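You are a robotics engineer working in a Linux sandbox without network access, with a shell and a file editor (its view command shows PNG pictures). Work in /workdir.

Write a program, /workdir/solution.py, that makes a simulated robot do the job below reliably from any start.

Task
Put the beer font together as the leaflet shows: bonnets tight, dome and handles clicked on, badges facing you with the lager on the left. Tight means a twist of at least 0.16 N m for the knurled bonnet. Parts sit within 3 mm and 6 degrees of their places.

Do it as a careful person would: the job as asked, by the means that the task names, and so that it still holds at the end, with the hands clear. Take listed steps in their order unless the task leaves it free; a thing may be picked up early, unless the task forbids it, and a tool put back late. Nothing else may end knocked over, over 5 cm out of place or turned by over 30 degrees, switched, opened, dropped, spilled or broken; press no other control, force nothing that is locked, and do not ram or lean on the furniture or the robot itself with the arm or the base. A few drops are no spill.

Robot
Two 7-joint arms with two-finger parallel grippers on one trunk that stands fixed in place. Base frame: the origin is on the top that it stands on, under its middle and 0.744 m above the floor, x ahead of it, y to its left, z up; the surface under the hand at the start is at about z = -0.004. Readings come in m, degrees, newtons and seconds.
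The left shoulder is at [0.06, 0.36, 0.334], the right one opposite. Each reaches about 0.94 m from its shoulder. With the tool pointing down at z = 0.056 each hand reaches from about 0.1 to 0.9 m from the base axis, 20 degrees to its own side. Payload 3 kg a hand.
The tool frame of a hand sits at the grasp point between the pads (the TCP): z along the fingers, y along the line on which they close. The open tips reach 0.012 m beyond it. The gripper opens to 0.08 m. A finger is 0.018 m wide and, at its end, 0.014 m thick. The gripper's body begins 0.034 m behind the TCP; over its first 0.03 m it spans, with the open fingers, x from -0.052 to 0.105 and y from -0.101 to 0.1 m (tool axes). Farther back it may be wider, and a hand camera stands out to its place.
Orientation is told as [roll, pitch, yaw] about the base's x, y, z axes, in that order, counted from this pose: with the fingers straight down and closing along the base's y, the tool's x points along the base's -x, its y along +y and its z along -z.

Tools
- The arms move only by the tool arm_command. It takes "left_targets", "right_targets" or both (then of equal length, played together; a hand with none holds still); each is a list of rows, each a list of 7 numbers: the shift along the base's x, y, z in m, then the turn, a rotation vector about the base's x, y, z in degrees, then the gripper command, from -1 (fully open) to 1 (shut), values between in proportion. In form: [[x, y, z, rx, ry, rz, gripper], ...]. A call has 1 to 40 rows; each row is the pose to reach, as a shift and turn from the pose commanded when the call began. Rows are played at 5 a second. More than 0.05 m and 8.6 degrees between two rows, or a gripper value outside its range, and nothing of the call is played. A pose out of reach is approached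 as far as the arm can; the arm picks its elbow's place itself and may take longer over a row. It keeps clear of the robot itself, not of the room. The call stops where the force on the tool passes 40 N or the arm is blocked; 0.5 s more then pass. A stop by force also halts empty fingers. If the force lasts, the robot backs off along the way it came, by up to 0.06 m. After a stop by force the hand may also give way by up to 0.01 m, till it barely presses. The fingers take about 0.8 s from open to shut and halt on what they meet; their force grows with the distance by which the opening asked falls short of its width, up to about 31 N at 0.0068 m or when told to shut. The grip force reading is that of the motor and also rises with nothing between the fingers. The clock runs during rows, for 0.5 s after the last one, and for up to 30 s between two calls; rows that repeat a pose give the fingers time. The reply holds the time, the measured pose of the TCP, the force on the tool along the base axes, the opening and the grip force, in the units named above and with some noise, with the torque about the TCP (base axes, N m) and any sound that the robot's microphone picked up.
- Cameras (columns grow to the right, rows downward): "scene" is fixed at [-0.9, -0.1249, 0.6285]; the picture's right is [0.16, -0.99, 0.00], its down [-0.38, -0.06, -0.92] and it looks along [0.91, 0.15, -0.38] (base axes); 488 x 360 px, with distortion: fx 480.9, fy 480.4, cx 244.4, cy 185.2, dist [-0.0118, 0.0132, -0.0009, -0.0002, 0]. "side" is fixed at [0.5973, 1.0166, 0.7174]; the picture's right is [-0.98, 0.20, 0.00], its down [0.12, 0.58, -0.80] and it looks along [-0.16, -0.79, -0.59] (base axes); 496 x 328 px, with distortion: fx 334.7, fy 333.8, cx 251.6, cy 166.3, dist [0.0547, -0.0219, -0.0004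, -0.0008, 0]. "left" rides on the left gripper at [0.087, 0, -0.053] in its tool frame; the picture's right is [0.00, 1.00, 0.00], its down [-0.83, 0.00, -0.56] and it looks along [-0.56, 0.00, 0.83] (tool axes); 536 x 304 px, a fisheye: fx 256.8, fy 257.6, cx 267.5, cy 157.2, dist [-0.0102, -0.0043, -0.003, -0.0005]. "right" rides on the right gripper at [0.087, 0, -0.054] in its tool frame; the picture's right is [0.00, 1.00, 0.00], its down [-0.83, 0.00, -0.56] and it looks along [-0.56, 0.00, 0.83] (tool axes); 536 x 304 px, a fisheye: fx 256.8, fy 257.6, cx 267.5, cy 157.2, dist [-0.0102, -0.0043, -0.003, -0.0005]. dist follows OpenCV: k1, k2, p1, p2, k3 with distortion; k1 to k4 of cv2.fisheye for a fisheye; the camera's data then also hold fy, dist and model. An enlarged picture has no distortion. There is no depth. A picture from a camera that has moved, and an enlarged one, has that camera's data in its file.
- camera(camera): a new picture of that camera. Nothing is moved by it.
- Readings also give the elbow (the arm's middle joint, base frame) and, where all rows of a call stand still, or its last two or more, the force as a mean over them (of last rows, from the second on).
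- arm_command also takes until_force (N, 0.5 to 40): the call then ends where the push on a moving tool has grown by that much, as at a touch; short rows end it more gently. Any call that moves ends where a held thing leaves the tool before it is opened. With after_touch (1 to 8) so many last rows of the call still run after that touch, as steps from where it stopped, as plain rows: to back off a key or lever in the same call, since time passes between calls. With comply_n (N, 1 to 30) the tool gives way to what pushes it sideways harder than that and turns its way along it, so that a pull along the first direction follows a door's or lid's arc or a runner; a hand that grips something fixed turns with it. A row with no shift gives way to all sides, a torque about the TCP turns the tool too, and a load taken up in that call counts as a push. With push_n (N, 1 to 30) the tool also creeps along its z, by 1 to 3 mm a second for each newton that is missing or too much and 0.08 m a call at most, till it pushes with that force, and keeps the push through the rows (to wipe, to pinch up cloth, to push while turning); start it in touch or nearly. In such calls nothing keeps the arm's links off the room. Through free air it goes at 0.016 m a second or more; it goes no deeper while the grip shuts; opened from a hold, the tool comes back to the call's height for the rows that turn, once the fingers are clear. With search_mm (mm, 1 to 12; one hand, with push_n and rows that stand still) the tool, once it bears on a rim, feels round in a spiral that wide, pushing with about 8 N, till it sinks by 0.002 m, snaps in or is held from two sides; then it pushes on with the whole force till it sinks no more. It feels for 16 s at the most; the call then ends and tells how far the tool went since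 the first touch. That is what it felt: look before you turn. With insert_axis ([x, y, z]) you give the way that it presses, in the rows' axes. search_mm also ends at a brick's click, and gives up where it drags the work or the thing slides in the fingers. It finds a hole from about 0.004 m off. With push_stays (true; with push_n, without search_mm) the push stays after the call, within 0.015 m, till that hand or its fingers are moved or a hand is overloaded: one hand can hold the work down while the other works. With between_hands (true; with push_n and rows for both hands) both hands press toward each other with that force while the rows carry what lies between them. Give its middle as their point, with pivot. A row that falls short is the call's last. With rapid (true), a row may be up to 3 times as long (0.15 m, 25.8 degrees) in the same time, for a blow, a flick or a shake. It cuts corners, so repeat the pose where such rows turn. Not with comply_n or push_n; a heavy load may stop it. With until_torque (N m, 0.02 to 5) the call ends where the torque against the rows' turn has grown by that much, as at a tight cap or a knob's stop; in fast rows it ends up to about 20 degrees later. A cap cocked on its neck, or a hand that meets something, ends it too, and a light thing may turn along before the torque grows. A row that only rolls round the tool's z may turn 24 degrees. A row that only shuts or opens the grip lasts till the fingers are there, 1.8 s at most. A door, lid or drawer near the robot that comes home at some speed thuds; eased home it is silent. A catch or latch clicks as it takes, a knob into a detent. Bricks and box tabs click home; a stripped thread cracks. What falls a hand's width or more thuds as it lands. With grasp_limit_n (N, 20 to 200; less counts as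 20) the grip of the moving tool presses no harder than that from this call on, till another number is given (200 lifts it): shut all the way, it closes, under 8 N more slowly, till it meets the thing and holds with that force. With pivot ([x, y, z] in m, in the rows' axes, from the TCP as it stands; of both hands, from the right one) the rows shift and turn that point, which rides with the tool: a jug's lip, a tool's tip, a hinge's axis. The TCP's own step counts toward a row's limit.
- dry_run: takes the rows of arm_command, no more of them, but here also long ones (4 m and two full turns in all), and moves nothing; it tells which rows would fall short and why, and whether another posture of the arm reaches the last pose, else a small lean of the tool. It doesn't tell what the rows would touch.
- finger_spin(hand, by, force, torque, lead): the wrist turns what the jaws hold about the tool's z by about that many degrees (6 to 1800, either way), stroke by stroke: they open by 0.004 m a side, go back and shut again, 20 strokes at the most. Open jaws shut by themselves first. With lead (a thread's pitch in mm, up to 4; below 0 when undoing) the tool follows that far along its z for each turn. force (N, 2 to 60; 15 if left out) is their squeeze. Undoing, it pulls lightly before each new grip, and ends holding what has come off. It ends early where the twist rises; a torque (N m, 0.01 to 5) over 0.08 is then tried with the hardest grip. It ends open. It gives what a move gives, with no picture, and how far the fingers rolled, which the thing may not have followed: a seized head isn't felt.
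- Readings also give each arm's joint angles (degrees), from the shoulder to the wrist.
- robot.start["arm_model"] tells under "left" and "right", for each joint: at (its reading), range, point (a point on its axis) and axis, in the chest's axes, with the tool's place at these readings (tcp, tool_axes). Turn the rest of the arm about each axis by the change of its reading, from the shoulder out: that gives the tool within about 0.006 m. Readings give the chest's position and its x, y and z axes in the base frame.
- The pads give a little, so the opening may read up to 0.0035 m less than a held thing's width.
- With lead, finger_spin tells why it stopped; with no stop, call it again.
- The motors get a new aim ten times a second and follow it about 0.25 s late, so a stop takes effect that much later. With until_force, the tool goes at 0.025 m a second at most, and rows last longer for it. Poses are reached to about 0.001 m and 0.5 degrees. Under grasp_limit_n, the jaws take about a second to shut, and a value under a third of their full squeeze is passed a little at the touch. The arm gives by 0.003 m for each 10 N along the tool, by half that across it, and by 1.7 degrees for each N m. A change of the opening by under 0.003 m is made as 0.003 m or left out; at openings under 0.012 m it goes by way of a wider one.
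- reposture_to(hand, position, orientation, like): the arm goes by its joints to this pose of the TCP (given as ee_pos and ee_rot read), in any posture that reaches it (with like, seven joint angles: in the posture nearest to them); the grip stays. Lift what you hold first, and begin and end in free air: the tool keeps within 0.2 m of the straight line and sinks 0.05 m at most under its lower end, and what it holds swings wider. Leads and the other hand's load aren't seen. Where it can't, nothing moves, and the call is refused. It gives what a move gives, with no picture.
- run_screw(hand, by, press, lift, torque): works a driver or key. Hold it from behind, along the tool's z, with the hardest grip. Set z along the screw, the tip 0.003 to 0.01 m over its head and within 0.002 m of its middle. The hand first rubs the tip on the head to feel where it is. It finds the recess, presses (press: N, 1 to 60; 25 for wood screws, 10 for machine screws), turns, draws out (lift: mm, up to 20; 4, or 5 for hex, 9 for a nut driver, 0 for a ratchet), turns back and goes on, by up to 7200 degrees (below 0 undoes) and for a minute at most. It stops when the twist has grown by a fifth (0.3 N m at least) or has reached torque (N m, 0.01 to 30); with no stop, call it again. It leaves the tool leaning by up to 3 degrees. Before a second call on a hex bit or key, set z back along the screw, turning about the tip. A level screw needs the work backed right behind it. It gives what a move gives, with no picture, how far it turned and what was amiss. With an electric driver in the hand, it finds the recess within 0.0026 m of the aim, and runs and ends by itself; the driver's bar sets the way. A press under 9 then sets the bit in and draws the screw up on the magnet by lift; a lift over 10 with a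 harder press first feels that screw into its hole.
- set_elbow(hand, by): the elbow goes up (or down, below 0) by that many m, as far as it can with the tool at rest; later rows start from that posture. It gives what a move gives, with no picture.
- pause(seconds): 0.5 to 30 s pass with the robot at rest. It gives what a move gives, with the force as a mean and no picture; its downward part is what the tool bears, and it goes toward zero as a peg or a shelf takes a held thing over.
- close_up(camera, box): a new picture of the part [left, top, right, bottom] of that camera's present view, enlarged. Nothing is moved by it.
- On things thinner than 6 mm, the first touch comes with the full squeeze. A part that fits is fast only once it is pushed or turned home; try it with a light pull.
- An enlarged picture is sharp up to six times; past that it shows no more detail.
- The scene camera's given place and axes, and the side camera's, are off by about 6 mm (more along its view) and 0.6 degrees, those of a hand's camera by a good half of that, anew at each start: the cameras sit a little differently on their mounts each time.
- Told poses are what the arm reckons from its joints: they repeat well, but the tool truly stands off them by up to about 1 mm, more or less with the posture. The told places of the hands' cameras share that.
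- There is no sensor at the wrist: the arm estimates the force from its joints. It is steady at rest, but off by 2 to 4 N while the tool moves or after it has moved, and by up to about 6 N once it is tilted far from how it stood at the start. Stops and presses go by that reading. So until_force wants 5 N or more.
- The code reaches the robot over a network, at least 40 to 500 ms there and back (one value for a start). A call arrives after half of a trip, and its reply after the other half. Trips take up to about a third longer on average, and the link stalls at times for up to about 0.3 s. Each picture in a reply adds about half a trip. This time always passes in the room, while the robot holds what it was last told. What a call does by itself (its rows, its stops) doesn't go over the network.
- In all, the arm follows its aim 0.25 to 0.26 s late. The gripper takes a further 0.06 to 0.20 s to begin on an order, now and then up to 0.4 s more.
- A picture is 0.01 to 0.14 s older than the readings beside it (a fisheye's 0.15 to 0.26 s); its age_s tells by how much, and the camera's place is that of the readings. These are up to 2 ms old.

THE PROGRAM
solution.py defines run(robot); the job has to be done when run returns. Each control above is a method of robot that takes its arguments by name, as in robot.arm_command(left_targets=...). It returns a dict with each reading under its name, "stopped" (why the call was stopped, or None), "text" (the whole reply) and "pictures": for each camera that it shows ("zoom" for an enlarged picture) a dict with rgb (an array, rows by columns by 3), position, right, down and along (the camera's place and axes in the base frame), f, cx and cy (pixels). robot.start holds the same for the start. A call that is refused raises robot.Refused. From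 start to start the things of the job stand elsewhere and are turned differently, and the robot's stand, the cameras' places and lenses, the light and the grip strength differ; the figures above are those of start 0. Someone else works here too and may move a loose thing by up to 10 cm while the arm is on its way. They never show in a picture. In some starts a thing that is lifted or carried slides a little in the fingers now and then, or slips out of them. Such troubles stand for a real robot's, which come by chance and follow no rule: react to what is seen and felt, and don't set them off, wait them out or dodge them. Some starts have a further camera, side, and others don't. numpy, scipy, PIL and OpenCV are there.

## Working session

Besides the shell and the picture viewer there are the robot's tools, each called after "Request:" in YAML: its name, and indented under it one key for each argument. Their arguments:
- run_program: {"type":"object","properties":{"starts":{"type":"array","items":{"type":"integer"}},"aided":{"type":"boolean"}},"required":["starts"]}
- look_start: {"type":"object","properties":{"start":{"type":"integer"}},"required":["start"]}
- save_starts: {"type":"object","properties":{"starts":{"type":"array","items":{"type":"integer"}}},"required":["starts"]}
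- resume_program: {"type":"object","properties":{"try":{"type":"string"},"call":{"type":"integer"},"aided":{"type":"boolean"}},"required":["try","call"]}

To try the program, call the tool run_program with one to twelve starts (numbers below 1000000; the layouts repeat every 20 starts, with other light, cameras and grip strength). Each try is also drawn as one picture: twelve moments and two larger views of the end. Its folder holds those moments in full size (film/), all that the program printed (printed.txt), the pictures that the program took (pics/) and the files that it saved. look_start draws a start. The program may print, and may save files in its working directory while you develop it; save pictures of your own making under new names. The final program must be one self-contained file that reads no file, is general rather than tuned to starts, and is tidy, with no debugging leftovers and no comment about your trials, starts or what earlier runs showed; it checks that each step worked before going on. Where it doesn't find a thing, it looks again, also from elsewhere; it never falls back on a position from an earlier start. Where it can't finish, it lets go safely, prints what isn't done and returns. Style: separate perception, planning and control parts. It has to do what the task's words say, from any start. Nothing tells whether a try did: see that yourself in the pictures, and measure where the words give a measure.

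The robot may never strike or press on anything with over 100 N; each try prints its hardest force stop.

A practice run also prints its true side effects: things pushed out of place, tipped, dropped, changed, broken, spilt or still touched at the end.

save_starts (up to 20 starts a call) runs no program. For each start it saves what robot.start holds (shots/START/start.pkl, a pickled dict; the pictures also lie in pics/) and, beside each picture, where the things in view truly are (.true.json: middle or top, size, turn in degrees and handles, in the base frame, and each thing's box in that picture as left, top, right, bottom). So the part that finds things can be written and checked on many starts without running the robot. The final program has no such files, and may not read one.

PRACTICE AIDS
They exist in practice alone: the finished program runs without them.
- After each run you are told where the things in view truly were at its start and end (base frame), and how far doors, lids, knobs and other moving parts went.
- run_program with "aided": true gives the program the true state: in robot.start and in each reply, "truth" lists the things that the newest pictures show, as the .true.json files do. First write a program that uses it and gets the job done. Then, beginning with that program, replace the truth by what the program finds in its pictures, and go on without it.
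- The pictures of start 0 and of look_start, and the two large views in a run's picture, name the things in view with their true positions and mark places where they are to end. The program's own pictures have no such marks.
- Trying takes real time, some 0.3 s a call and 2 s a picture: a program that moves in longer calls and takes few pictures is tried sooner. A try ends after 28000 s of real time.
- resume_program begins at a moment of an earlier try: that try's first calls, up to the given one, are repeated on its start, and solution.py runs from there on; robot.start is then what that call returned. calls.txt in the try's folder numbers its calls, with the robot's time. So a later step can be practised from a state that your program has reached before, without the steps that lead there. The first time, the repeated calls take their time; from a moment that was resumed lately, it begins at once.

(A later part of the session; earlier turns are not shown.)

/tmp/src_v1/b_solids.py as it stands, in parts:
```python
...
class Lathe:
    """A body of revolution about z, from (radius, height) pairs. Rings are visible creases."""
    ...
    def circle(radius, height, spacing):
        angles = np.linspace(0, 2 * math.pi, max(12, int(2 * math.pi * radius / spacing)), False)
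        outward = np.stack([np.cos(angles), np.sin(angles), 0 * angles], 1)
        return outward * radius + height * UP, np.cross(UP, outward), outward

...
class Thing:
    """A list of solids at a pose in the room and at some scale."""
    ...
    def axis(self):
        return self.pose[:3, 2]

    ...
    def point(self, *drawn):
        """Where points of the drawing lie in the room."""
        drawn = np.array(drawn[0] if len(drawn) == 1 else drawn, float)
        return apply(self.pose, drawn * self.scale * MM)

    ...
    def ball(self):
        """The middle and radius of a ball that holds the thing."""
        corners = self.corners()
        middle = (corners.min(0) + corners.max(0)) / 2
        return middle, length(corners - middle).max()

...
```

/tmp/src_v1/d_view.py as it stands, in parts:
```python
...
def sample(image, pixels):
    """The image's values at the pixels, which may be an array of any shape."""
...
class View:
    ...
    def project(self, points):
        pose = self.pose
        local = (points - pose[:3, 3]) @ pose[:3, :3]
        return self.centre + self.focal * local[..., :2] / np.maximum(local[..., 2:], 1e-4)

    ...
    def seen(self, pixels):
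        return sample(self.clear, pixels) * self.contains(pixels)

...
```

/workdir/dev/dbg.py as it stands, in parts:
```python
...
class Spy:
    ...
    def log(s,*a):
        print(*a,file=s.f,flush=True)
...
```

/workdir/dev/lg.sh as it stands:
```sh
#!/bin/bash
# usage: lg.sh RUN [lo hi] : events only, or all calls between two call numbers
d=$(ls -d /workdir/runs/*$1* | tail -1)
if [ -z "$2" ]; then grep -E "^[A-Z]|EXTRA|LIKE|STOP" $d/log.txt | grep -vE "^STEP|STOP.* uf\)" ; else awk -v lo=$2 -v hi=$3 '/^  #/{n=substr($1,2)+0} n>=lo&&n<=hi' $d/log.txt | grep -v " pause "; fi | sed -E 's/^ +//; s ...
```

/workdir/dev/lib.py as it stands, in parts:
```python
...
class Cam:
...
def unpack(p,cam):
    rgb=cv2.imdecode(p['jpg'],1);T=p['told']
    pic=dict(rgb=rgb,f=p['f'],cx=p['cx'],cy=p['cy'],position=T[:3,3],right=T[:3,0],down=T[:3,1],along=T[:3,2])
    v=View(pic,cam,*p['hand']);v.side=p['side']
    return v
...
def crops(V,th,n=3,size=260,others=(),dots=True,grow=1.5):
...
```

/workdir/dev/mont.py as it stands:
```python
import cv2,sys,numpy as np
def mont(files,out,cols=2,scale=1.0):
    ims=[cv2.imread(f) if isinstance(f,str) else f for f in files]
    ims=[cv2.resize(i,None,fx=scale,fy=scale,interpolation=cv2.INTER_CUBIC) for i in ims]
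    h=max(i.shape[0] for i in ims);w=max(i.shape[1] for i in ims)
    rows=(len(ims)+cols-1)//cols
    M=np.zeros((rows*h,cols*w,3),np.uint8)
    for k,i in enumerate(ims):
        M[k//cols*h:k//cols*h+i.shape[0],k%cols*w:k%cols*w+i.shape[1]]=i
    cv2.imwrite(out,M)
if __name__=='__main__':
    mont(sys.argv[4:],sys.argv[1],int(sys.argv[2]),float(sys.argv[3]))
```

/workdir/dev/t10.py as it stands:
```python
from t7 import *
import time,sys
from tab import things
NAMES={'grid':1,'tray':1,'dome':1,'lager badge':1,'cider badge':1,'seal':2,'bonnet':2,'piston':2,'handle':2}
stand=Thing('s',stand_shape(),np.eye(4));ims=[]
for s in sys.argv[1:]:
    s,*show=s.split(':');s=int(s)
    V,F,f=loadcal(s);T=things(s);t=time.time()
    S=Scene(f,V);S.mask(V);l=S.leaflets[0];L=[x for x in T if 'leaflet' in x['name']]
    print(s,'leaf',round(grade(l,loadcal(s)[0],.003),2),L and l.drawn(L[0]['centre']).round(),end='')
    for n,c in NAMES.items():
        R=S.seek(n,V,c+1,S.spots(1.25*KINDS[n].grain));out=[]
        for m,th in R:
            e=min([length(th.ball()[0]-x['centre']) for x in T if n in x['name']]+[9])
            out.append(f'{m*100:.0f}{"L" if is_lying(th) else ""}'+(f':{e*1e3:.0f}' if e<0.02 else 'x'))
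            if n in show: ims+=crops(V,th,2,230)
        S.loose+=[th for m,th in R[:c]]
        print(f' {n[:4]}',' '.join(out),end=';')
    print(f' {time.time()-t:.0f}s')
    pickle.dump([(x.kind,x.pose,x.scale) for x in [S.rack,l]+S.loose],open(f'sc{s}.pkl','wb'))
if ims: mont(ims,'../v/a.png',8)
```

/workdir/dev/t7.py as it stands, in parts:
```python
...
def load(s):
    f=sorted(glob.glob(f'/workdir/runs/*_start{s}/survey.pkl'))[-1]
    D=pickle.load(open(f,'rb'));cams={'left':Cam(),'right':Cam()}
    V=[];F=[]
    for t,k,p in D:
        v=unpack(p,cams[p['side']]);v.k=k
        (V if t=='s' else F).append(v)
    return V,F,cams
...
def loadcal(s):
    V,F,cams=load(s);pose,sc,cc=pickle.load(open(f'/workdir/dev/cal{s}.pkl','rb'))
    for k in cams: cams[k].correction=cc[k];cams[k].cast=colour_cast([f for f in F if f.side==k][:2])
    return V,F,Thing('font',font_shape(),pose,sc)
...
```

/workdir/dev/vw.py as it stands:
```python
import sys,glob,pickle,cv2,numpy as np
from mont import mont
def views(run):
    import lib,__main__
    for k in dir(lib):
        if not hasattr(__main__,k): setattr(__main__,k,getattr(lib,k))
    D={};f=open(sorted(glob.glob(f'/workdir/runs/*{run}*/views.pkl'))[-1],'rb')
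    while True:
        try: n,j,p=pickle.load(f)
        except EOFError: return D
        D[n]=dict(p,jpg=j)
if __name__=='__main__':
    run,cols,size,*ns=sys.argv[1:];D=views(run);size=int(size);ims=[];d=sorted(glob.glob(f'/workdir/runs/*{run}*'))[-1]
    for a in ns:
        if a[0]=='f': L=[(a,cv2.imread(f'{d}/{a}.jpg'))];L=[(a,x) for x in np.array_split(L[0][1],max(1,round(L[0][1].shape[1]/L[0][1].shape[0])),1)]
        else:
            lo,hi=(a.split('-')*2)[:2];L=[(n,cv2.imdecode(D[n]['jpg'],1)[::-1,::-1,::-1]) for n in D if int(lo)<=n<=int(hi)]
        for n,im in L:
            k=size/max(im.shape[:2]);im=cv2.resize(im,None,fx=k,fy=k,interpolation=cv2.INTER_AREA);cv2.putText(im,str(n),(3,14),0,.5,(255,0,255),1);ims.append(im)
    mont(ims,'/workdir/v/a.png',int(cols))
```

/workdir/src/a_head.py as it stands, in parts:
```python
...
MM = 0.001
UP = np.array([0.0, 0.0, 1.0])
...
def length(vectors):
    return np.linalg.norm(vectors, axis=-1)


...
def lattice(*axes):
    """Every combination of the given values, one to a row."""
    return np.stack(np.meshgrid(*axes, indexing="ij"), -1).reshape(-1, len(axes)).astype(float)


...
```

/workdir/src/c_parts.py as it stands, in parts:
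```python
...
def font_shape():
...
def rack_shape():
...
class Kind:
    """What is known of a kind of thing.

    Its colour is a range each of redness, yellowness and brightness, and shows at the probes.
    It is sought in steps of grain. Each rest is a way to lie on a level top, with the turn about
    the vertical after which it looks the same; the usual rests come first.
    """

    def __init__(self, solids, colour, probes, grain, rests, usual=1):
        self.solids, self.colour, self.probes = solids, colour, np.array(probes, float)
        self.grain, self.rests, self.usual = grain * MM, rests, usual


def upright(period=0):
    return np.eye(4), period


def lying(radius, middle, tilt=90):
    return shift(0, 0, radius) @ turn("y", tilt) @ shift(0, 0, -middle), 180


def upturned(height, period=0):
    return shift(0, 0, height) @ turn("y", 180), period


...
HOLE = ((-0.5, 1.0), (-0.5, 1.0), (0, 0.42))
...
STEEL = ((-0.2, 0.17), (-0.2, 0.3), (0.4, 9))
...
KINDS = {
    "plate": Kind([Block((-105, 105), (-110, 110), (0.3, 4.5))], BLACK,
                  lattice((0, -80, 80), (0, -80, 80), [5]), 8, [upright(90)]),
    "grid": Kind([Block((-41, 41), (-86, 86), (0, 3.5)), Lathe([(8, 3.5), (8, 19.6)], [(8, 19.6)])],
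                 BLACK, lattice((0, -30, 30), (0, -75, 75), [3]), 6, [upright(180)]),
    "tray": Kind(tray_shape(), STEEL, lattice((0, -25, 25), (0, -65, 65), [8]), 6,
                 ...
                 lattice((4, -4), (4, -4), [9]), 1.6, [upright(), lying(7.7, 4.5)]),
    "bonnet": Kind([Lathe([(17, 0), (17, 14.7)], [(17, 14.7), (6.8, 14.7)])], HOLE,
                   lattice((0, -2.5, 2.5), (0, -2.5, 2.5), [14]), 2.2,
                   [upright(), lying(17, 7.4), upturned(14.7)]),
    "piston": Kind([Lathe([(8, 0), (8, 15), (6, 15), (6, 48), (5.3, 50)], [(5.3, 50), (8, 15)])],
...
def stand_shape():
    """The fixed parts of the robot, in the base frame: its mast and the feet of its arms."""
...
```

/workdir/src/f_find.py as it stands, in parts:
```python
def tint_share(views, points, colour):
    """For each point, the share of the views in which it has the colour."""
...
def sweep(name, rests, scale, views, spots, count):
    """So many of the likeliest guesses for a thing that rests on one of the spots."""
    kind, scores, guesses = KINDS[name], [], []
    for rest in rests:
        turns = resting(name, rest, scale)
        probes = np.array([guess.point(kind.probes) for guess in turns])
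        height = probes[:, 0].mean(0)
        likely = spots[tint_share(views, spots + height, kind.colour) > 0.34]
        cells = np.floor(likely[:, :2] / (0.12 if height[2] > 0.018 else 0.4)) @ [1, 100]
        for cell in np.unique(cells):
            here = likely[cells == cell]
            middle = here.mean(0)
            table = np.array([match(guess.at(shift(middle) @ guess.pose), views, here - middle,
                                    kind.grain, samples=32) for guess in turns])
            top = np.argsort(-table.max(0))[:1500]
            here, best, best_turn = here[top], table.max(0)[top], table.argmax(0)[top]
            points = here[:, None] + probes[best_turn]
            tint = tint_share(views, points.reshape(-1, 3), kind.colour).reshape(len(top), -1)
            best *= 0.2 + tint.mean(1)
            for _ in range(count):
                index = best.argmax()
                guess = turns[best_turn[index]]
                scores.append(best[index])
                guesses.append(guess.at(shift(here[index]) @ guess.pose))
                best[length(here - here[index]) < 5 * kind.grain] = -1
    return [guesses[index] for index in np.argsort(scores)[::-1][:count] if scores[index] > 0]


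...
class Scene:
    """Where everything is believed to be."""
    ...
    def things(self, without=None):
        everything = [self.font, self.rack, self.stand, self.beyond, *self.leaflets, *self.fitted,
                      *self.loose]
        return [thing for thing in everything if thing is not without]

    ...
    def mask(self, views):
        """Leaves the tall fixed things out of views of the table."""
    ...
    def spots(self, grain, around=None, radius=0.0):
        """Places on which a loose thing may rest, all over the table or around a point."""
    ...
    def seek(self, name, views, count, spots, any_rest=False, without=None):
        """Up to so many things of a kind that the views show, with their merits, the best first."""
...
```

View /workdir/v/a.png

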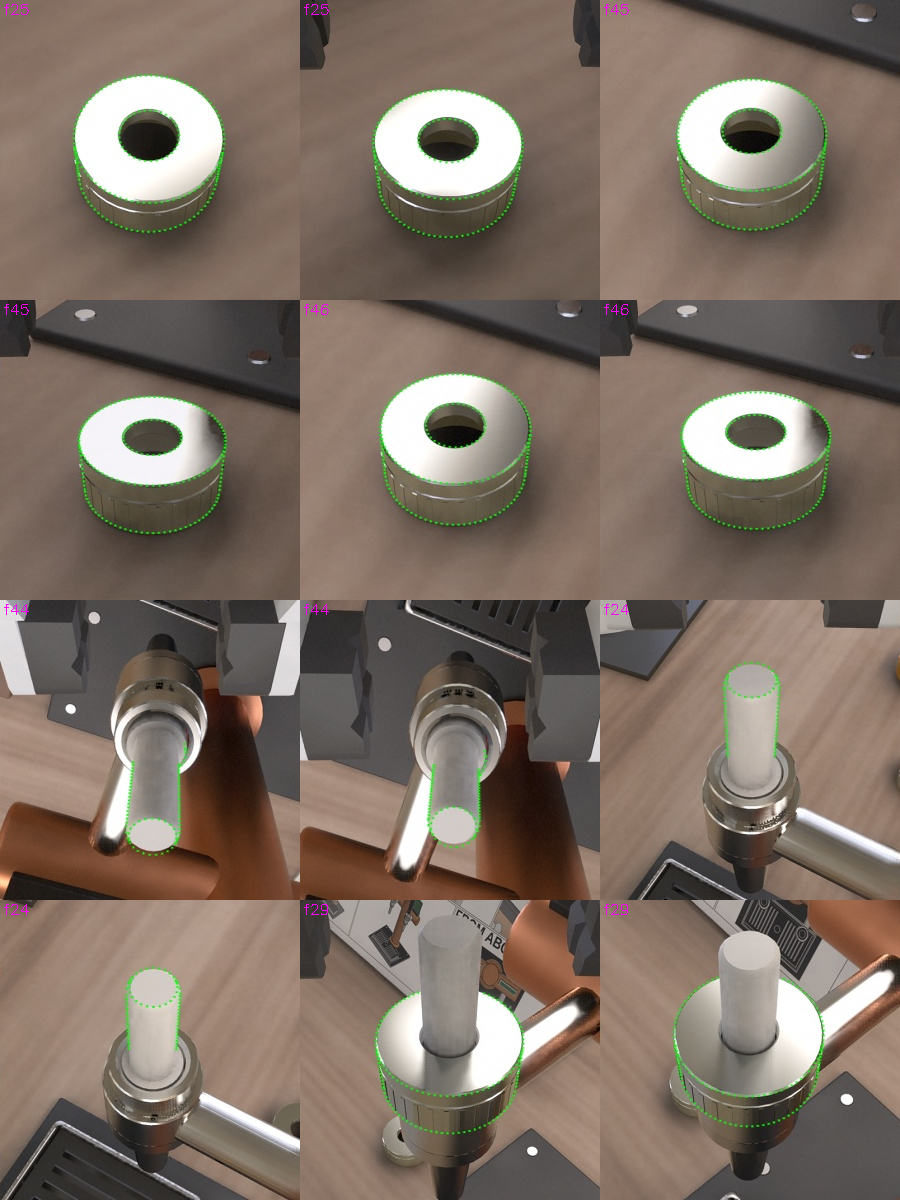

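```bash
cd /workdir && W=150 dev/lg.sh 017 190 197; echo; W=150 dev/lg.sh 017 224 262; echo;  W=150 dev/lg.sh 017 362 388; sed -n 228,240p runs/017*/calls.txt | cut -c1-250; cat dev/tm.py
```

```text
#190 l 1x[-0.1,0.3,0.8] [154.6,-50.3,46.8] F [-0.5,-0.5,-0.2] w 32.3 0.0  
#191 l 8x[-1.2,-0.3,-36.3] uf=7 [152.7,-50.3,10.7] F [-0.8,-0.4,0.6] w 32.3 0.0  
#192 l 1x[0.7,-0.3,-0.2] [154.1,-50.9,10.8] F [0.1,-0.2,0.1] w 32.3 0.0  
#193 l 1x[-0.7,0.3,-0.3] [153.9,-50.3,10.3] F [0.3,-0.1,-0.5] w 32.3 0.0  
#194 l 1x[-0.5,-0.3,0.2] [152.7,-50.6,10.4] F [-0.3,0.1,-0.5] w 32.3 0.0  
#195 l 3x[0.0,0.0,0.0] [152.7,-50.8,10.5] F [-0.3,0.3,-0.7] w 14.3 0.2  STOP row 2 (left hand): the held thing left the tool; the commanded pose is no
#196 l 4x[1.3,0.5,35.0] [153.2,-50.0,27.7] F [-0.6,-1.2,-0.3] w 14.3 5.4  STOP row 3 (left hand): the held thing left the tool; the commanded pose is 
SETBACK stopped in row 3 (left hand): the held thing left the tool; the commanded pose is now the measured one
#197 l 2x[-1.3,-2.2,17.9] [151.6,-51.7,45.2] F [-1.1,-0.9,0.5] w 14.1 0.1  

#224 l 1x[0.1,-0.1,0.4] [249.2,-137.6,10.6] F [-0.6,-0.2,1.9] w 30.0 0.1  
#225 l 1x[0.3,-0.3,-0.7] [249.9,-138.5,9.7] F [-0.1,-0.9,0.9] w 30.0 0.0  
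#226 l 1x[-0.4,0.6,0.2] [249.5,-137.5,9.7] F [-0.1,-0.9,1.2] w 30.0 0.0  
#227 l 3x[0.0,0.0,0.0] [249.6,-137.6,9.8] F [0.1,-0.8,1.2] w 10.8 25.2  STOP row 2 (left hand): the held thing left the tool; the commanded pose is no
#228 l 3x[0.0,0.0,0.0] [249.6,-137.6,9.7] F [-0.1,-1.0,1.0] w 30.0 0.0  
SETBACK the fingers did not close on the seal
#229 l 4x[0.0,-1.4,36.1] [249.8,-139.4,45.8] F [-0.9,-0.8,-0.8] w 30.0 0.0  
CHOOSE @229 left seal ('left','tilt',0,0.0,0.8,0.031) 3s
#230 l 3x[0.0,0.0,0.0] [249.8,-139.4,45.5] F [-0.8,-0.8,-0.9] w 30.0 0.1  
#231 repos l [251.7,-136.0,95.7] F [-0.7,-1.0,0.4] w 30.0 0.0 [63,20,6,132,-1,27,-31]  
#234 l 5x[-1.6,-1.1,-49.7] uf=12 [249.6,-137.4,46.4] F [-1.7,-0.7,1.2] w 30.0 0.1  
FIT15 inspect seal [0.2 -0.55 0.13] [0.37 -1.24 -1.22] s1.000 g0.46>0.71 m0.71
#237 l 1x[0.6,1.2,-0.7] [250.1,-135.3,45.2] F [0.6,-1.6,1.7] w 30.0 0.0  
#238 l 1x[-0.0,-0.7,0.5] [250.1,-137.0,46.4] F [0.4,-0.9,0.7] w 30.0 0.1  
#239 l 1x[-0.0,1.0,-0.7] [250.2,-135.4,45.2] F [-0.1,-1.6,0.4] w 30.0 0.2  
#240 l 8x[-1.1,-2.0,-35.4] uf=7 [248.9,-137.3,9.4] F [-1.6,-1.8,1.2] w 30.0 0.0  
#241 l 1x[0.2,-0.1,0.4] [249.2,-137.9,10.2] F [-1.7,-1.9,0.3] w 30.0 0.0  
#242 l 1x[-0.1,0.5,-0.4] [249.3,-137.9,10.1] F [-1.6,-1.9,0.3] w 30.0 0.0  
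#243 l 1x[-0.2,0.5,-0.3] [249.1,-136.7,10.1] F [-1.7,-2.1,0.3] w 30.0 0.1  
#244 l 3x[0.0,0.0,0.0] [248.9,-136.7,9.9] F [-1.7,-2.0,0.3] w 14.4 5.8  
#245 l 4x[0.5,0.0,34.9] [248.9,-136.6,44.8] F [-1.0,-0.6,-0.5] w 14.4 5.4  
#246 l 4x[1.7,1.4,39.9] [251.5,-135.2,84.8] F [-0.6,-0.6,-1.0] w 14.4 5.4  
FIT16 check_load seal [-0.13 -0.25 0.19] [-1.98 -0.06 0.05] s0.984 g0.37>0.44 m0.44
LOAD T[0.4 0.4 -0.3] tilt 0/2
#249 repos l [251.7,-134.8,334.5] F [-0.4,-1.5,0.1] w 14.4 5.3 [57,-4,11,123,4,60,-33]  
#250 repos l [346.1,58.7,308.2] F [0.4,-2.3,0.2] w 14.4 4.9 [40,-22,6,146,5,56,26]  
#253 l 4x[0.3,-0.0,-39.7] uf=12 [346.5,58.5,268.7] F [-1.1,0.0,2.3] w 14.4 5.3  
FIT17 sight_seat font [0.3 0. 0.15] [-0.02 -0.01 -0.01] s1.000 g0.40>0.52 
FIT18 check_load seal [-0.13 -1.04 0.1] [1.52 -0.12 0.08] s0.987 g0.32>0.51 m0.51
LOAD T[0.2 1.2 -0.] tilt 3/2
#257 l 3x[-0.4,0.5,-26.0] uf=12 [346.0,59.1,243.0] F [-0.1,-0.4,1.3] w 14.4 5.2  
#258 l 1x[0.1,0.1,-0.6] uf=12 [346.2,59.0,241.8] F [-0.7,-0.3,0.9] w 14.4 5.3  
#259 l 1x[-0.1,0.2,0.6] uf=12 [346.2,58.7,243.0] F [-0.8,-0.2,0.1] w 14.4 5.8  
#260 l 4x[-0.1,0.5,-7.8] uf=7 [346.3,59.7,236.5] F [-1.2,-0.2,4.0] w 14.3 4.7  
ENTER left seal True [0.2 0.5 1.25] T[0.2 1.9 -0.1] tilt 3/0
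FASTEN left seal True
#261 l 3x[0.0,0.0,0.0] [346.3,59.7,235.0] F [-0.2,-0.9,0.1] w 30.2 0.1  
#262 l 4x[0.4,1.1,35.0] [346.0,61.1,270.3] F [-0.7,-0.5,-0.7] w 30.2 0.1  

#362 r 1x[0.4,-0.2,-0.3] [155.1,-50.2,46.6] F [-0.4,-0.8,-0.2] w 30.0 0.1  
#363 r 1x[-0.4,-0.5,0.6] [154.2,-51.5,47.0] F [1.0,0.0,-0.5] w 30.0 0.1  
#364 r 8x[0.3,1.5,-35.8] uf=7 [155.1,-49.7,11.5] F [1.2,-0.4,1.9] w 30.0 0.0  
#365 r 1x[-0.6,-0.3,-0.3] [154.3,-50.1,11.6] F [1.4,0.0,0.7] w 30.0 0.0  
#366 r 1x[0.2,0.1,-0.4] [154.0,-50.1,10.4] F [0.9,-0.4,0.5] w 30.0 0.1  
#367 r 1x[0.5,0.1,0.8] [155.3,-49.7,11.4] F [0.3,-0.4,-0.2] w 30.0 0.0  
#368 r 3x[0.0,0.0,0.0] [155.3,-49.8,11.3] F [0.3,-0.5,-0.2] w 14.4 5.8  
#369 r 4x[-0.1,-0.2,34.9] [154.9,-50.1,46.6] F [1.7,-0.2,-1.7] w 14.4 5.9  
#370 r 4x[0.5,-0.7,39.6] [155.6,-50.5,86.6] F [0.4,-0.5,-2.0] w 14.4 5.8  
FIT31 check_load seal [0.04 -0.12 0.6] [-1.04 0.01 -0.01] s0.985 g0.20>0.46 m0.46
LOAD T[-1.8 -1.1 -1.4] tilt 1/0
#373 repos r [204.3,-34.1,269.5] F [1.3,0.3,-1.4] w 14.4 5.6 [52,-30,14,158,9,52,-98]  
#374 repos r [329.9,-74.5,308.5] F [-1.2,-0.3,-0.4] w 14.4 6.1 [45,-26,2,148,0,58,24]  
#377 r 4x[0.5,-0.3,-39.7] uf=12 [330.6,-75.0,269.4] F [0.5,-1.3,1.0] w 14.4 6.3  
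FIT32 sight_seat font [0.68 0.51 0.33] [-0. -0.02 0.01] s1.000 g0.18>0.53 
FIT33 check_load seal [0.02 -0.6 0.41] [1.01 0. -0.] s0.989 g0.30>0.38 m0.38
LOAD T[1.4 1.6 -1.5] tilt 0/1
#381 r 3x[-1.1,0.8,-26.7] uf=12 [329.5,-74.3,242.6] F [0.2,-1.0,0.6] w 14.4 5.5  
#382 r 1x[-0.1,0.1,0.2] uf=12 [329.5,-74.2,242.7] F [0.5,-0.9,0.5] w 14.4 5.6  
#383 r 1x[-0.1,-0.0,0.1] uf=12 [329.6,-74.2,242.8] F [0.7,-1.2,0.0] w 14.4 5.7  
#384 r 4x[-0.2,-0.0,-7.2] uf=7 [329.7,-74.2,237.2] F [-0.8,-1.9,5.3] w 14.3 5.5  
ENTER right seal True [0.33 0.05 1.52] T[1.3 1.6 -0.2] tilt 1/0
FASTEN right seal True
#385 r 3x[0.0,0.0,0.0] [329.7,-74.2,237.2] F [0.6,-1.0,0.7] w 30.2 0.1  
#386 r 4x[-0.3,0.6,35.0] [329.1,-73.9,270.8] F [1.1,-0.8,-1.6] w 30.2 0.0  
228 379.2 s arm_command
229 380.8 s arm_command
230 385.2 s arm_command
231 386.4 s reposture_to
232 387.6 s pause
233 387.9 s close_up
234 390.8 s arm_command
235 392.0 s pause
236 392.2 s close_up
237 393.5 s arm_command
238 394.5 s arm_command
239 395.4 s arm_command
240 397.8 s arm_command
import re,glob,sys,numpy as np,collections
np.set_printoptions(precision=2,suppress=True)
for run in sys.argv[1:]:
    T=collections.defaultdict(list);t0=0;n0=0;chain=None;res=[];resp=[];first=[]
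    for l in open(glob.glob(f'/workdir/runs/*{run}*/log.txt')[-1]):
        m=re.match(r'  #(\d+) t(\d+)/(\d+) (\w+) (\w) (.*?)\[([-\d., ]+)\] F',l)
        if not m:
            if l.startswith(('SEEK','CHOOSE','SHIFT','FIT')): t0=None
            continue
        n,ts,tr=map(int,m.groups()[:3]);k=m[4];p=np.array(eval(m[7]))
        if t0 is not None: T[k+('+pic%d'%(n-n0-1) if n-n0>1 else '')].append(tr-t0)
        else: T['compute'].append(tr-last)
        t0=last=tr;n0=n
        if k=='repos': chain=p.copy()
        elif 'STOP' in l or k=='finge': chain=None
        elif chain is not None:
            if k=='arm_c': chain+=eval(re.search(r'x(\[.*?\])',l)[1]);res.append(p-chain)
            elif res and prev=='arm_c': resp.append(p-chain)
        prev=k
    print(run,ts,tr,{k:(len(v),sum(v)) for k,v in T.items()})
    print(np.mean(res,0),np.median(np.abs(res),0),np.percentile(np.abs(res),90,0),'paused',np.median(np.abs(resp),0),np.percentile(np.abs(resp),90,0))
```

```bash
cd /workdir/dev && cat t7.py tab.py && cat > t12.py <<'E'
from t7 import *
from tab import things
ims=[]
for s in range(11):
    V,F,f=loadcal(s)
    for k,p,sc in pickle.load(open(f'sc{s}.pkl','rb')):
        if k=='bonnet': ims+=crops(V,Thing(k,KINDS[k].solids,p,sc),6,80,dots=False,grow=1.0)
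mont(ims,'../v/a.png',12)
E
python3 t12.py
```

```text
from lib import *
def load(s):
    f=sorted(glob.glob(f'/workdir/runs/*_start{s}/survey.pkl'))[-1]
    D=pickle.load(open(f,'rb'));cams={'left':Cam(),'right':Cam()}
    V=[];F=[]
    for t,k,p in D:
        v=unpack(p,cams[p['side']]);v.k=k
        (V if t=='s' else F).append(v)
    return V,F,cams
if __name__=='__main__':
  ims=[]
  for s in range(1,11):
    V,F,c=load(s)
    xs=np.arange(0.72,-0.22,-0.0025);ys=np.arange(0.6,-0.6,-0.0025)
    P=lattice(xs,ys,[0.002]).reshape(len(xs),len(ys),3)
    L=[]
    for v in V:
        px=v.project(P);im=sample(v.rgb,px).astype(np.float32);im[~v.contains(px)]=np.nan;L.append(im)
    ims.append(np.nan_to_num(np.nanmedian(L,0)).astype(np.uint8)[...,::-1])
  mont(ims,'../v/a.png',4)
def loadcal(s):
    V,F,cams=load(s);pose,sc,cc=pickle.load(open(f'/workdir/dev/cal{s}.pkl','rb'))
    for k in cams: cams[k].correction=cc[k];cams[k].cast=colour_cast([f for f in F if f.side==k][:2])
    return V,F,Thing('font',font_shape(),pose,sc)
def ortho(V,th,xs,ys,z):
    P=th.point(lattice(xs,ys,[z])).reshape(len(xs),len(ys),3);L=[]
    for v in V:
        px=v.project(P);ok=v.seen(px)>0.9
        if ok.any(): im=sample(v.rgb,px).astype(np.float32);im[~ok]=np.nan;L.append(im)
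    return np.nan_to_num(np.nanmedian(L,0)).astype(np.uint8)[...,::-1].copy()
import json,glob,pickle,sys
def things(s):
    T={}
    for f in glob.glob(f'/workdir/shots/{s}/pics/*.true.json'):
        for t in json.load(open(f))['things']:
            T[(t['name'],tuple(t['centre']))]=t
    return sorted(T.values(),key=lambda t:t['name'])
if __name__=='__main__':
  import collections
  R=collections.defaultdict(list)
  for s in range(20):
    d=pickle.load(open(f'shots/{s}/start.pkl','rb'))
    print(s,d['left_ee_pos'],d['right_ee_pos'],d['left_ee_rot'],[(c,p['rgb'].shape[:2],p['f'],p.get('model')) for c,p in d['pictures'].items() if c in('left',)], [round(float(x),3) for x in d['pictures']['left']['position']-d['left_ee_pos']], d['pictures']['left']['along'],d['arm_model']['left']['point'][0])
    for t in things(s):
        R[t['name']].append((s,t))
  for n,l in R.items():
    if 'candle' in n: continue
    print(n, sorted(set(tuple(t['size']) for s,t in l)), set(k for s,t in l for k in t))
    print('; '.join(f"{s}:{t['centre'][0]:.2f},{t['centre'][1]:.2f},{t['centre'][2]*1000:.0f} y{t['yaw']:.0f}"+(f" t{t['tilt']}" if t.get('tilt') else '') for s,t in l))
```

View /workdir/v/a.png

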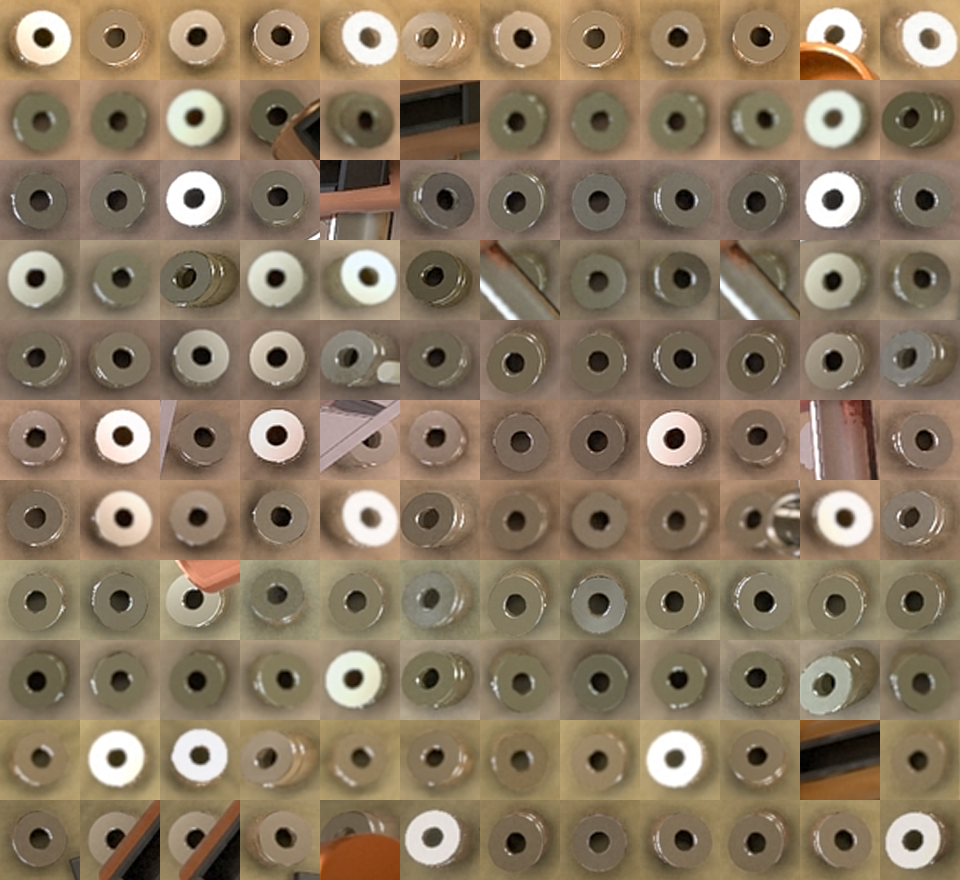

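```bash
cd /workdir/dev && cat > rl.py <<'E'
"loads views and scenes saved by a run"
from lib import *
import vw,functools
@functools.lru_cache(None)
def allviews(run): return vw.views(run)
def rundir(run): return sorted(glob.glob(f'/workdir/runs/{run}*'))[-1]
def mk(run,p):
    c=Cam();c.correction=p['corr'];c.cast=p['cast'];v=unpack(dict(p,jpg=allviews(run)[p['n']]['jpg']),c);v.hand=p['more'];v.n=p['n'];return v
def fresh(*things):
    for t in things:
        if t.kind in KINDS: t.solids=KINDS[t.kind].solids
        if t.kind=='font': t.solids=font_shape()
        if t.kind=='stand': t.solids=stand_shape()
        if t.kind=='rack': t.solids=rack_shape()
def seekdata(run,name):
    allviews(run);P,S=pickle.load(open(f'{rundir(run)}/{name}.pkl','rb'));fresh(*S.things());V=[mk(run,p) for p in P];S.mask(V);return V,S
def fits(run):
    allviews(run);f=open(f'{rundir(run)}/fits.pkl','rb')
    while True:
        try: k,who,g,th,P,oth=pickle.load(f)
        except EOFError: return
        fresh(g,th,*oth);yield k,who,g,th,P,oth
def colours(v,pts):
    px=v.project(pts);r,g,b=((5.0+sample(v.smooth,px))/v.camera.cast).T
    return np.stack([np.log(r/g),np.log(g/b),np.maximum(r,g)/v.light],1)[v.seen(px)>.9]
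E
cat > t12.py <<'E'
from t7 import *
from rl import *
ring=Lathe.circle(12,14.7,10)[0];hole=lattice((0,-2.5,2.5),(0,-2.5,2.5),[14])
def st(tag,V,th):
    print(tag,'ring',np.percentile(np.vstack([colours(v,th.point(ring)) for v in V]),(15,85),axis=0).T.round(2).tolist(),'hole',[round(float(np.median(c[:,2])),2) for c in (colours(v,th.point(hole)) for v in V) if len(c)])
for s in range(11):
    V,F,f=loadcal(s);S=None
    for k,p,sc in pickle.load(open(f'sc{s}.pkl','rb')):
        if k=='bonnet': st(s,V,Thing(k,KINDS[k].solids,p,sc));break
for f in sorted(glob.glob(rundir('017')+'/seek*bonn.pkl'))[:5]:
    V,S=seekdata('017',f.split('/')[-1][:-4]);st(f[-16:],V,[t for t in S.disproved if t.kind=='bonnet'][0])
E
python3 t12.py
```

```text
0 ring [[-0.1, 0.13], [-0.11, 0.27], [0.79, 1.53]] hole [0.37, 0.16, 0.18, 0.1, 0.11, 0.37, 0.28, 0.27, 0.3, 0.12, 0.13]
1 ring [[0.04, 0.2], [0.04, 0.23], [0.49, 1.37]] hole [0.1, 0.23, 0.23, 0.12, 0.12, 0.2, 0.22, 0.11, 0.21, 0.08]
2 ring [[0.0, 0.14], [0.02, 0.24], [0.6, 2.0]] hole [0.08, 0.25, 0.15, 0.14, 0.22, 0.21, 1.05, 0.74, 0.12]
3 ring [[0.01, 0.1], [0.0, 0.27], [0.66, 1.69]] hole [0.26, 0.11, 0.1, 0.12, 0.12, 0.66, 0.2, 0.12, 0.09]
4 ring [[-0.0, 0.13], [-0.01, 0.24], [0.73, 1.82]] hole [0.24, 0.1, 0.11, 0.09, 0.07, 0.28, 0.25, 0.24, 0.17, 0.17, 0.09, 0.34]
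5 ring [[-0.12, 0.08], [0.02, 0.2], [0.76, 1.89]] hole [0.47, 0.13, 0.13, 0.16, 0.17, 0.14, 0.12, 0.12, 0.21, 0.18, 0.61]
6 ring [[-0.01, 0.1], [-0.03, 0.16], [0.44, 1.76]] hole [0.42, 0.1, 0.12, 0.1, 1.56, 1.14, 0.27, 0.28, 0.29, 0.08, 0.37]
7 ring [[0.01, 0.13], [-0.01, 0.25], [0.64, 1.2]] hole [0.24, 0.2, 0.24, 0.2, 0.12, 0.1, 0.3, 0.25, 0.21, 0.25]
8 ring [[0.04, 0.13], [0.02, 0.23], [0.58, 1.53]] hole [0.09, 0.15, 0.07, 0.07, 0.19, 0.2, 0.67, 0.11, 0.08, 0.07]
9 ring [[-0.09, 0.11], [-0.12, 0.27], [0.79, 1.8]] hole [0.2, 0.24, 0.27, 0.24, 0.22, 0.41, 0.25, 0.19, 0.27]
10 ring [[0.1, 0.53], [0.05, 0.41], [0.68, 1.15]] hole [0.15, 0.25, 0.11, 0.1, 0.41, 0.78, 0.26, 0.44]
seek563_bonn.pkl ring [[0.03, 0.06], [0.06, 0.17], [0.64, 0.97]] hole [0.3, 0.28, 0.24, 0.09, 0.1, 0.11]
seek583_bonn.pkl ring [[0.02, 0.06], [0.06, 0.17], [0.64, 0.97]] hole [0.32, 0.3, 0.24, 0.08, 0.09, 0.09]
seek625_bonn.pkl ring [[-0.03, 0.09], [-0.04, 0.25], [0.58, 1.92]] hole [0.1, 0.26, 0.14, 0.13, 0.22, 0.2, 0.13]
seek641_bonn.pkl ring [[0.01, 0.11], [0.01, 0.16], [0.5, 1.64]] hole [0.11, 0.08, 0.1]
seek653_bonn.pkl ring [[0.02, 0.1], [0.07, 0.15], [0.52, 0.69]] hole [0.37, 0.1]
```

```bash
cd /workdir && python3 - <<'E'
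import re
def sub(f,a,b):
    s=open(f).read();assert s.count(a)==1,(f,a,s.count(a));open(f,'w').write(s.replace(a,b))
sub('src/c_parts.py','''    the vertical after which it looks the same; the usual rests come first.
    """

    def __init__(self, solids, colour, probes, grain, rests, usual=1):
        self.solids, self.colour, self.probes = solids, colour, np.array(probes, float)
        self.grain, self.rests, self.usual = grain * MM, rests, usual
''','''    the vertical after which it looks the same; the usual rests come first. With hollow, the middle
    of its top shows dark.
    """

    def __init__(self, solids, colour, probes, grain, rests, usual=1, hollow=False):
        self.solids, self.colour, self.probes = solids, colour, np.array(probes, float)
        self.grain, self.rests, self.usual, self.hollow = grain * MM, rests, usual, hollow
''')
sub('src/c_parts.py','''[(17, 14.7), (6.8, 14.7)])], HOLE,
                   lattice((0, -2.5, 2.5), (0, -2.5, 2.5), [14]), 2.2,
                   [upright(), lying(17, 7.4), upturned(14.7)]),''','''[(17, 14.7), (6.8, 14.7)])], STEEL,
                   lattice((-8.5, 8.5), (-8.5, 8.5), [13]), 2.2,
                   [upright(), lying(17, 7.4), upturned(14.7)], hollow=True),''')
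sub('src/f_find.py','''kind.colour) > 0.34]
''','''kind.colour) > 0.34]
        if kind.hollow and rest is kind.rests[0] and len(likely):
            likely = likely[tint_share(views, likely + height * UP, HOLE) > 0.34]
''')
sub('dev/t10.py','S.spots(1.25*KINDS[n].grain)','S.spots(KINDS[n].grain)')
E
cat > dev/ed.py <<'E'
def sub(f,a,b):
    f='/workdir/'+f;s=open(f).read();assert s.count(a)==1,(f,a[:60],s.count(a));open(f,'w').write(s.replace(a,b))
def between(f,a,b,new):
    "replaces from the start of a up to (not including) b"
    f='/workdir/'+f;s=open(f).read();assert s.count(a)==1,(f,a,s.count(a));i=s.index(a);j=s.index(b,i+1) if b else len(s);open(f,'w').write(s[:i]+new+s[j:])
E
cd dev; cat > t12.py <<'E'
from t7 import *
from rl import *
from tab import things
for s in range(11):
    V,F,f=loadcal(s);S=Scene(f,V);S.mask(V)
    S.loose=[Thing(k,KINDS[k].solids,p,sc) for k,p,sc in pickle.load(open(f'sc{s}.pkl','rb')) if k in list(KINDS)[:7]]
    T=[x['centre'] for x in things(s) if 'bonnet' in x['name']]
    print(s,[(round(m,2),round(min([length(th.ball()[0]-x) for x in T]+[9])*1e3)) for m,th in S.seek('bonnet',V,3,S.spots(KINDS['bonnet'].grain))])
for f in sorted(glob.glob(rundir('017')+'/seek*bonn.pkl')):
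    V,S=seekdata('017',f.split('/')[-1][:-4]);S.disproved=[]
    print(f[-16:],[(round(m,2),(th.ball()[0]*1e3).round().tolist(),round(th.axis[2])) for m,th in S.seek('bonnet',V,2,S.spots(KINDS['bonnet'].grain),True)])
E
python3 t12.py | sed 's/np.float64//g'
```

```text
0 [((0.51), 0), ((0.43), 1), ((0.09), 285)]
1 [((0.5), 2), ((0.45), 1), ((0.03), 288)]
2 [((0.42), 1), ((0.41), 2), ((0.07), 414)]
3 [((0.45), 0), ((0.35), 1), ((0.08), 247)]
4 [((0.54), 2), ((0.38), 2), ((0.06), 493)]
5 [((0.49), 2), ((0.43), 1), ((0.08), 240)]
6 [((0.45), 1), ((0.41), 1), ((0.06), 359)]
7 [((0.4), 2), ((0.36), 3), ((0.07), 379)]
8 [((0.42), 2), ((0.39), 1), ((0.06), 425)]
9 [((0.44), 1), ((0.37), 1), ((0.07), 747)]
10 [((0.35), 0), ((0.31), 2), ((0.04), 198)]
seek563_bonn.pkl [((0.43), [407.0, 155.0, 1.0], 1), ((0.16), [512.0, 268.0, 13.0], 0)]
seek583_bonn.pkl [((0.44), [407.0, 154.0, 1.0], 1), ((0.06), [444.0, -3.0, 17.0], 0)]
seek625_bonn.pkl [((0.42), [407.0, 154.0, 3.0], 1), ((0.28), [181.0, -600.0, 16.0], 0)]
seek641_bonn.pkl [((0.49), [407.0, 154.0, 1.0], 1), ((0.05), [151.0, 386.0, 17.0], 0)]
seek653_bonn.pkl [((0.39), [407.0, 154.0, 1.0], 1), ((0.07), [448.0, -13.0, 16.0], 0)]
seek666_bonn.pkl [((0.19), [405.0, 151.0, 3.0], -1), ((0.17), [472.0, 35.0, 17.0], 0)]
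/seek66_bonn.pkl [((0.41), [407.0, 154.0, 3.0], 1), ((0.35), [416.0, 245.0, 1.0], 1)]
seek679_bonn.pkl [((0.54), [404.0, 233.0, 10.0], 0), ((0.27), [408.0, 155.0, -1.0], -1)]
seek691_bonn.pkl [((0.17), [411.0, 615.0, 9.0], 0), ((0.17), [147.0, 442.0, 16.0], 0)]
seek703_bonn.pkl [((0.25), [571.0, 531.0, 13.0], 0), ((0.2), [548.0, 580.0, 16.0], 0)]
seek716_bonn.pkl [((0.34), [145.0, 372.0, 18.0], 0), ((0.31), [-30.0, 241.0, 11.0], 0)]
seek728_bonn.pkl [((0.22), [-37.0, 171.0, 11.0], 0), ((0.15), [-52.0, 139.0, 10.0], 0)]
```

```bash
cd /workdir/dev; cat > t12.py <<'E'
from rl import *
ims=[]
for n in (625,679,703,716):
    V,S=seekdata('017',f'seek{n}_bonn');S.disproved=[]
    for m,th in S.seek('bonnet',V,2,S.spots(KINDS['bonnet'].grain),True): ims+=crops(V,th,3,150,grow=2.5)
mont(ims,'../v/a.png',6)
E
python3 t12.py
```

```text
(no output)
```

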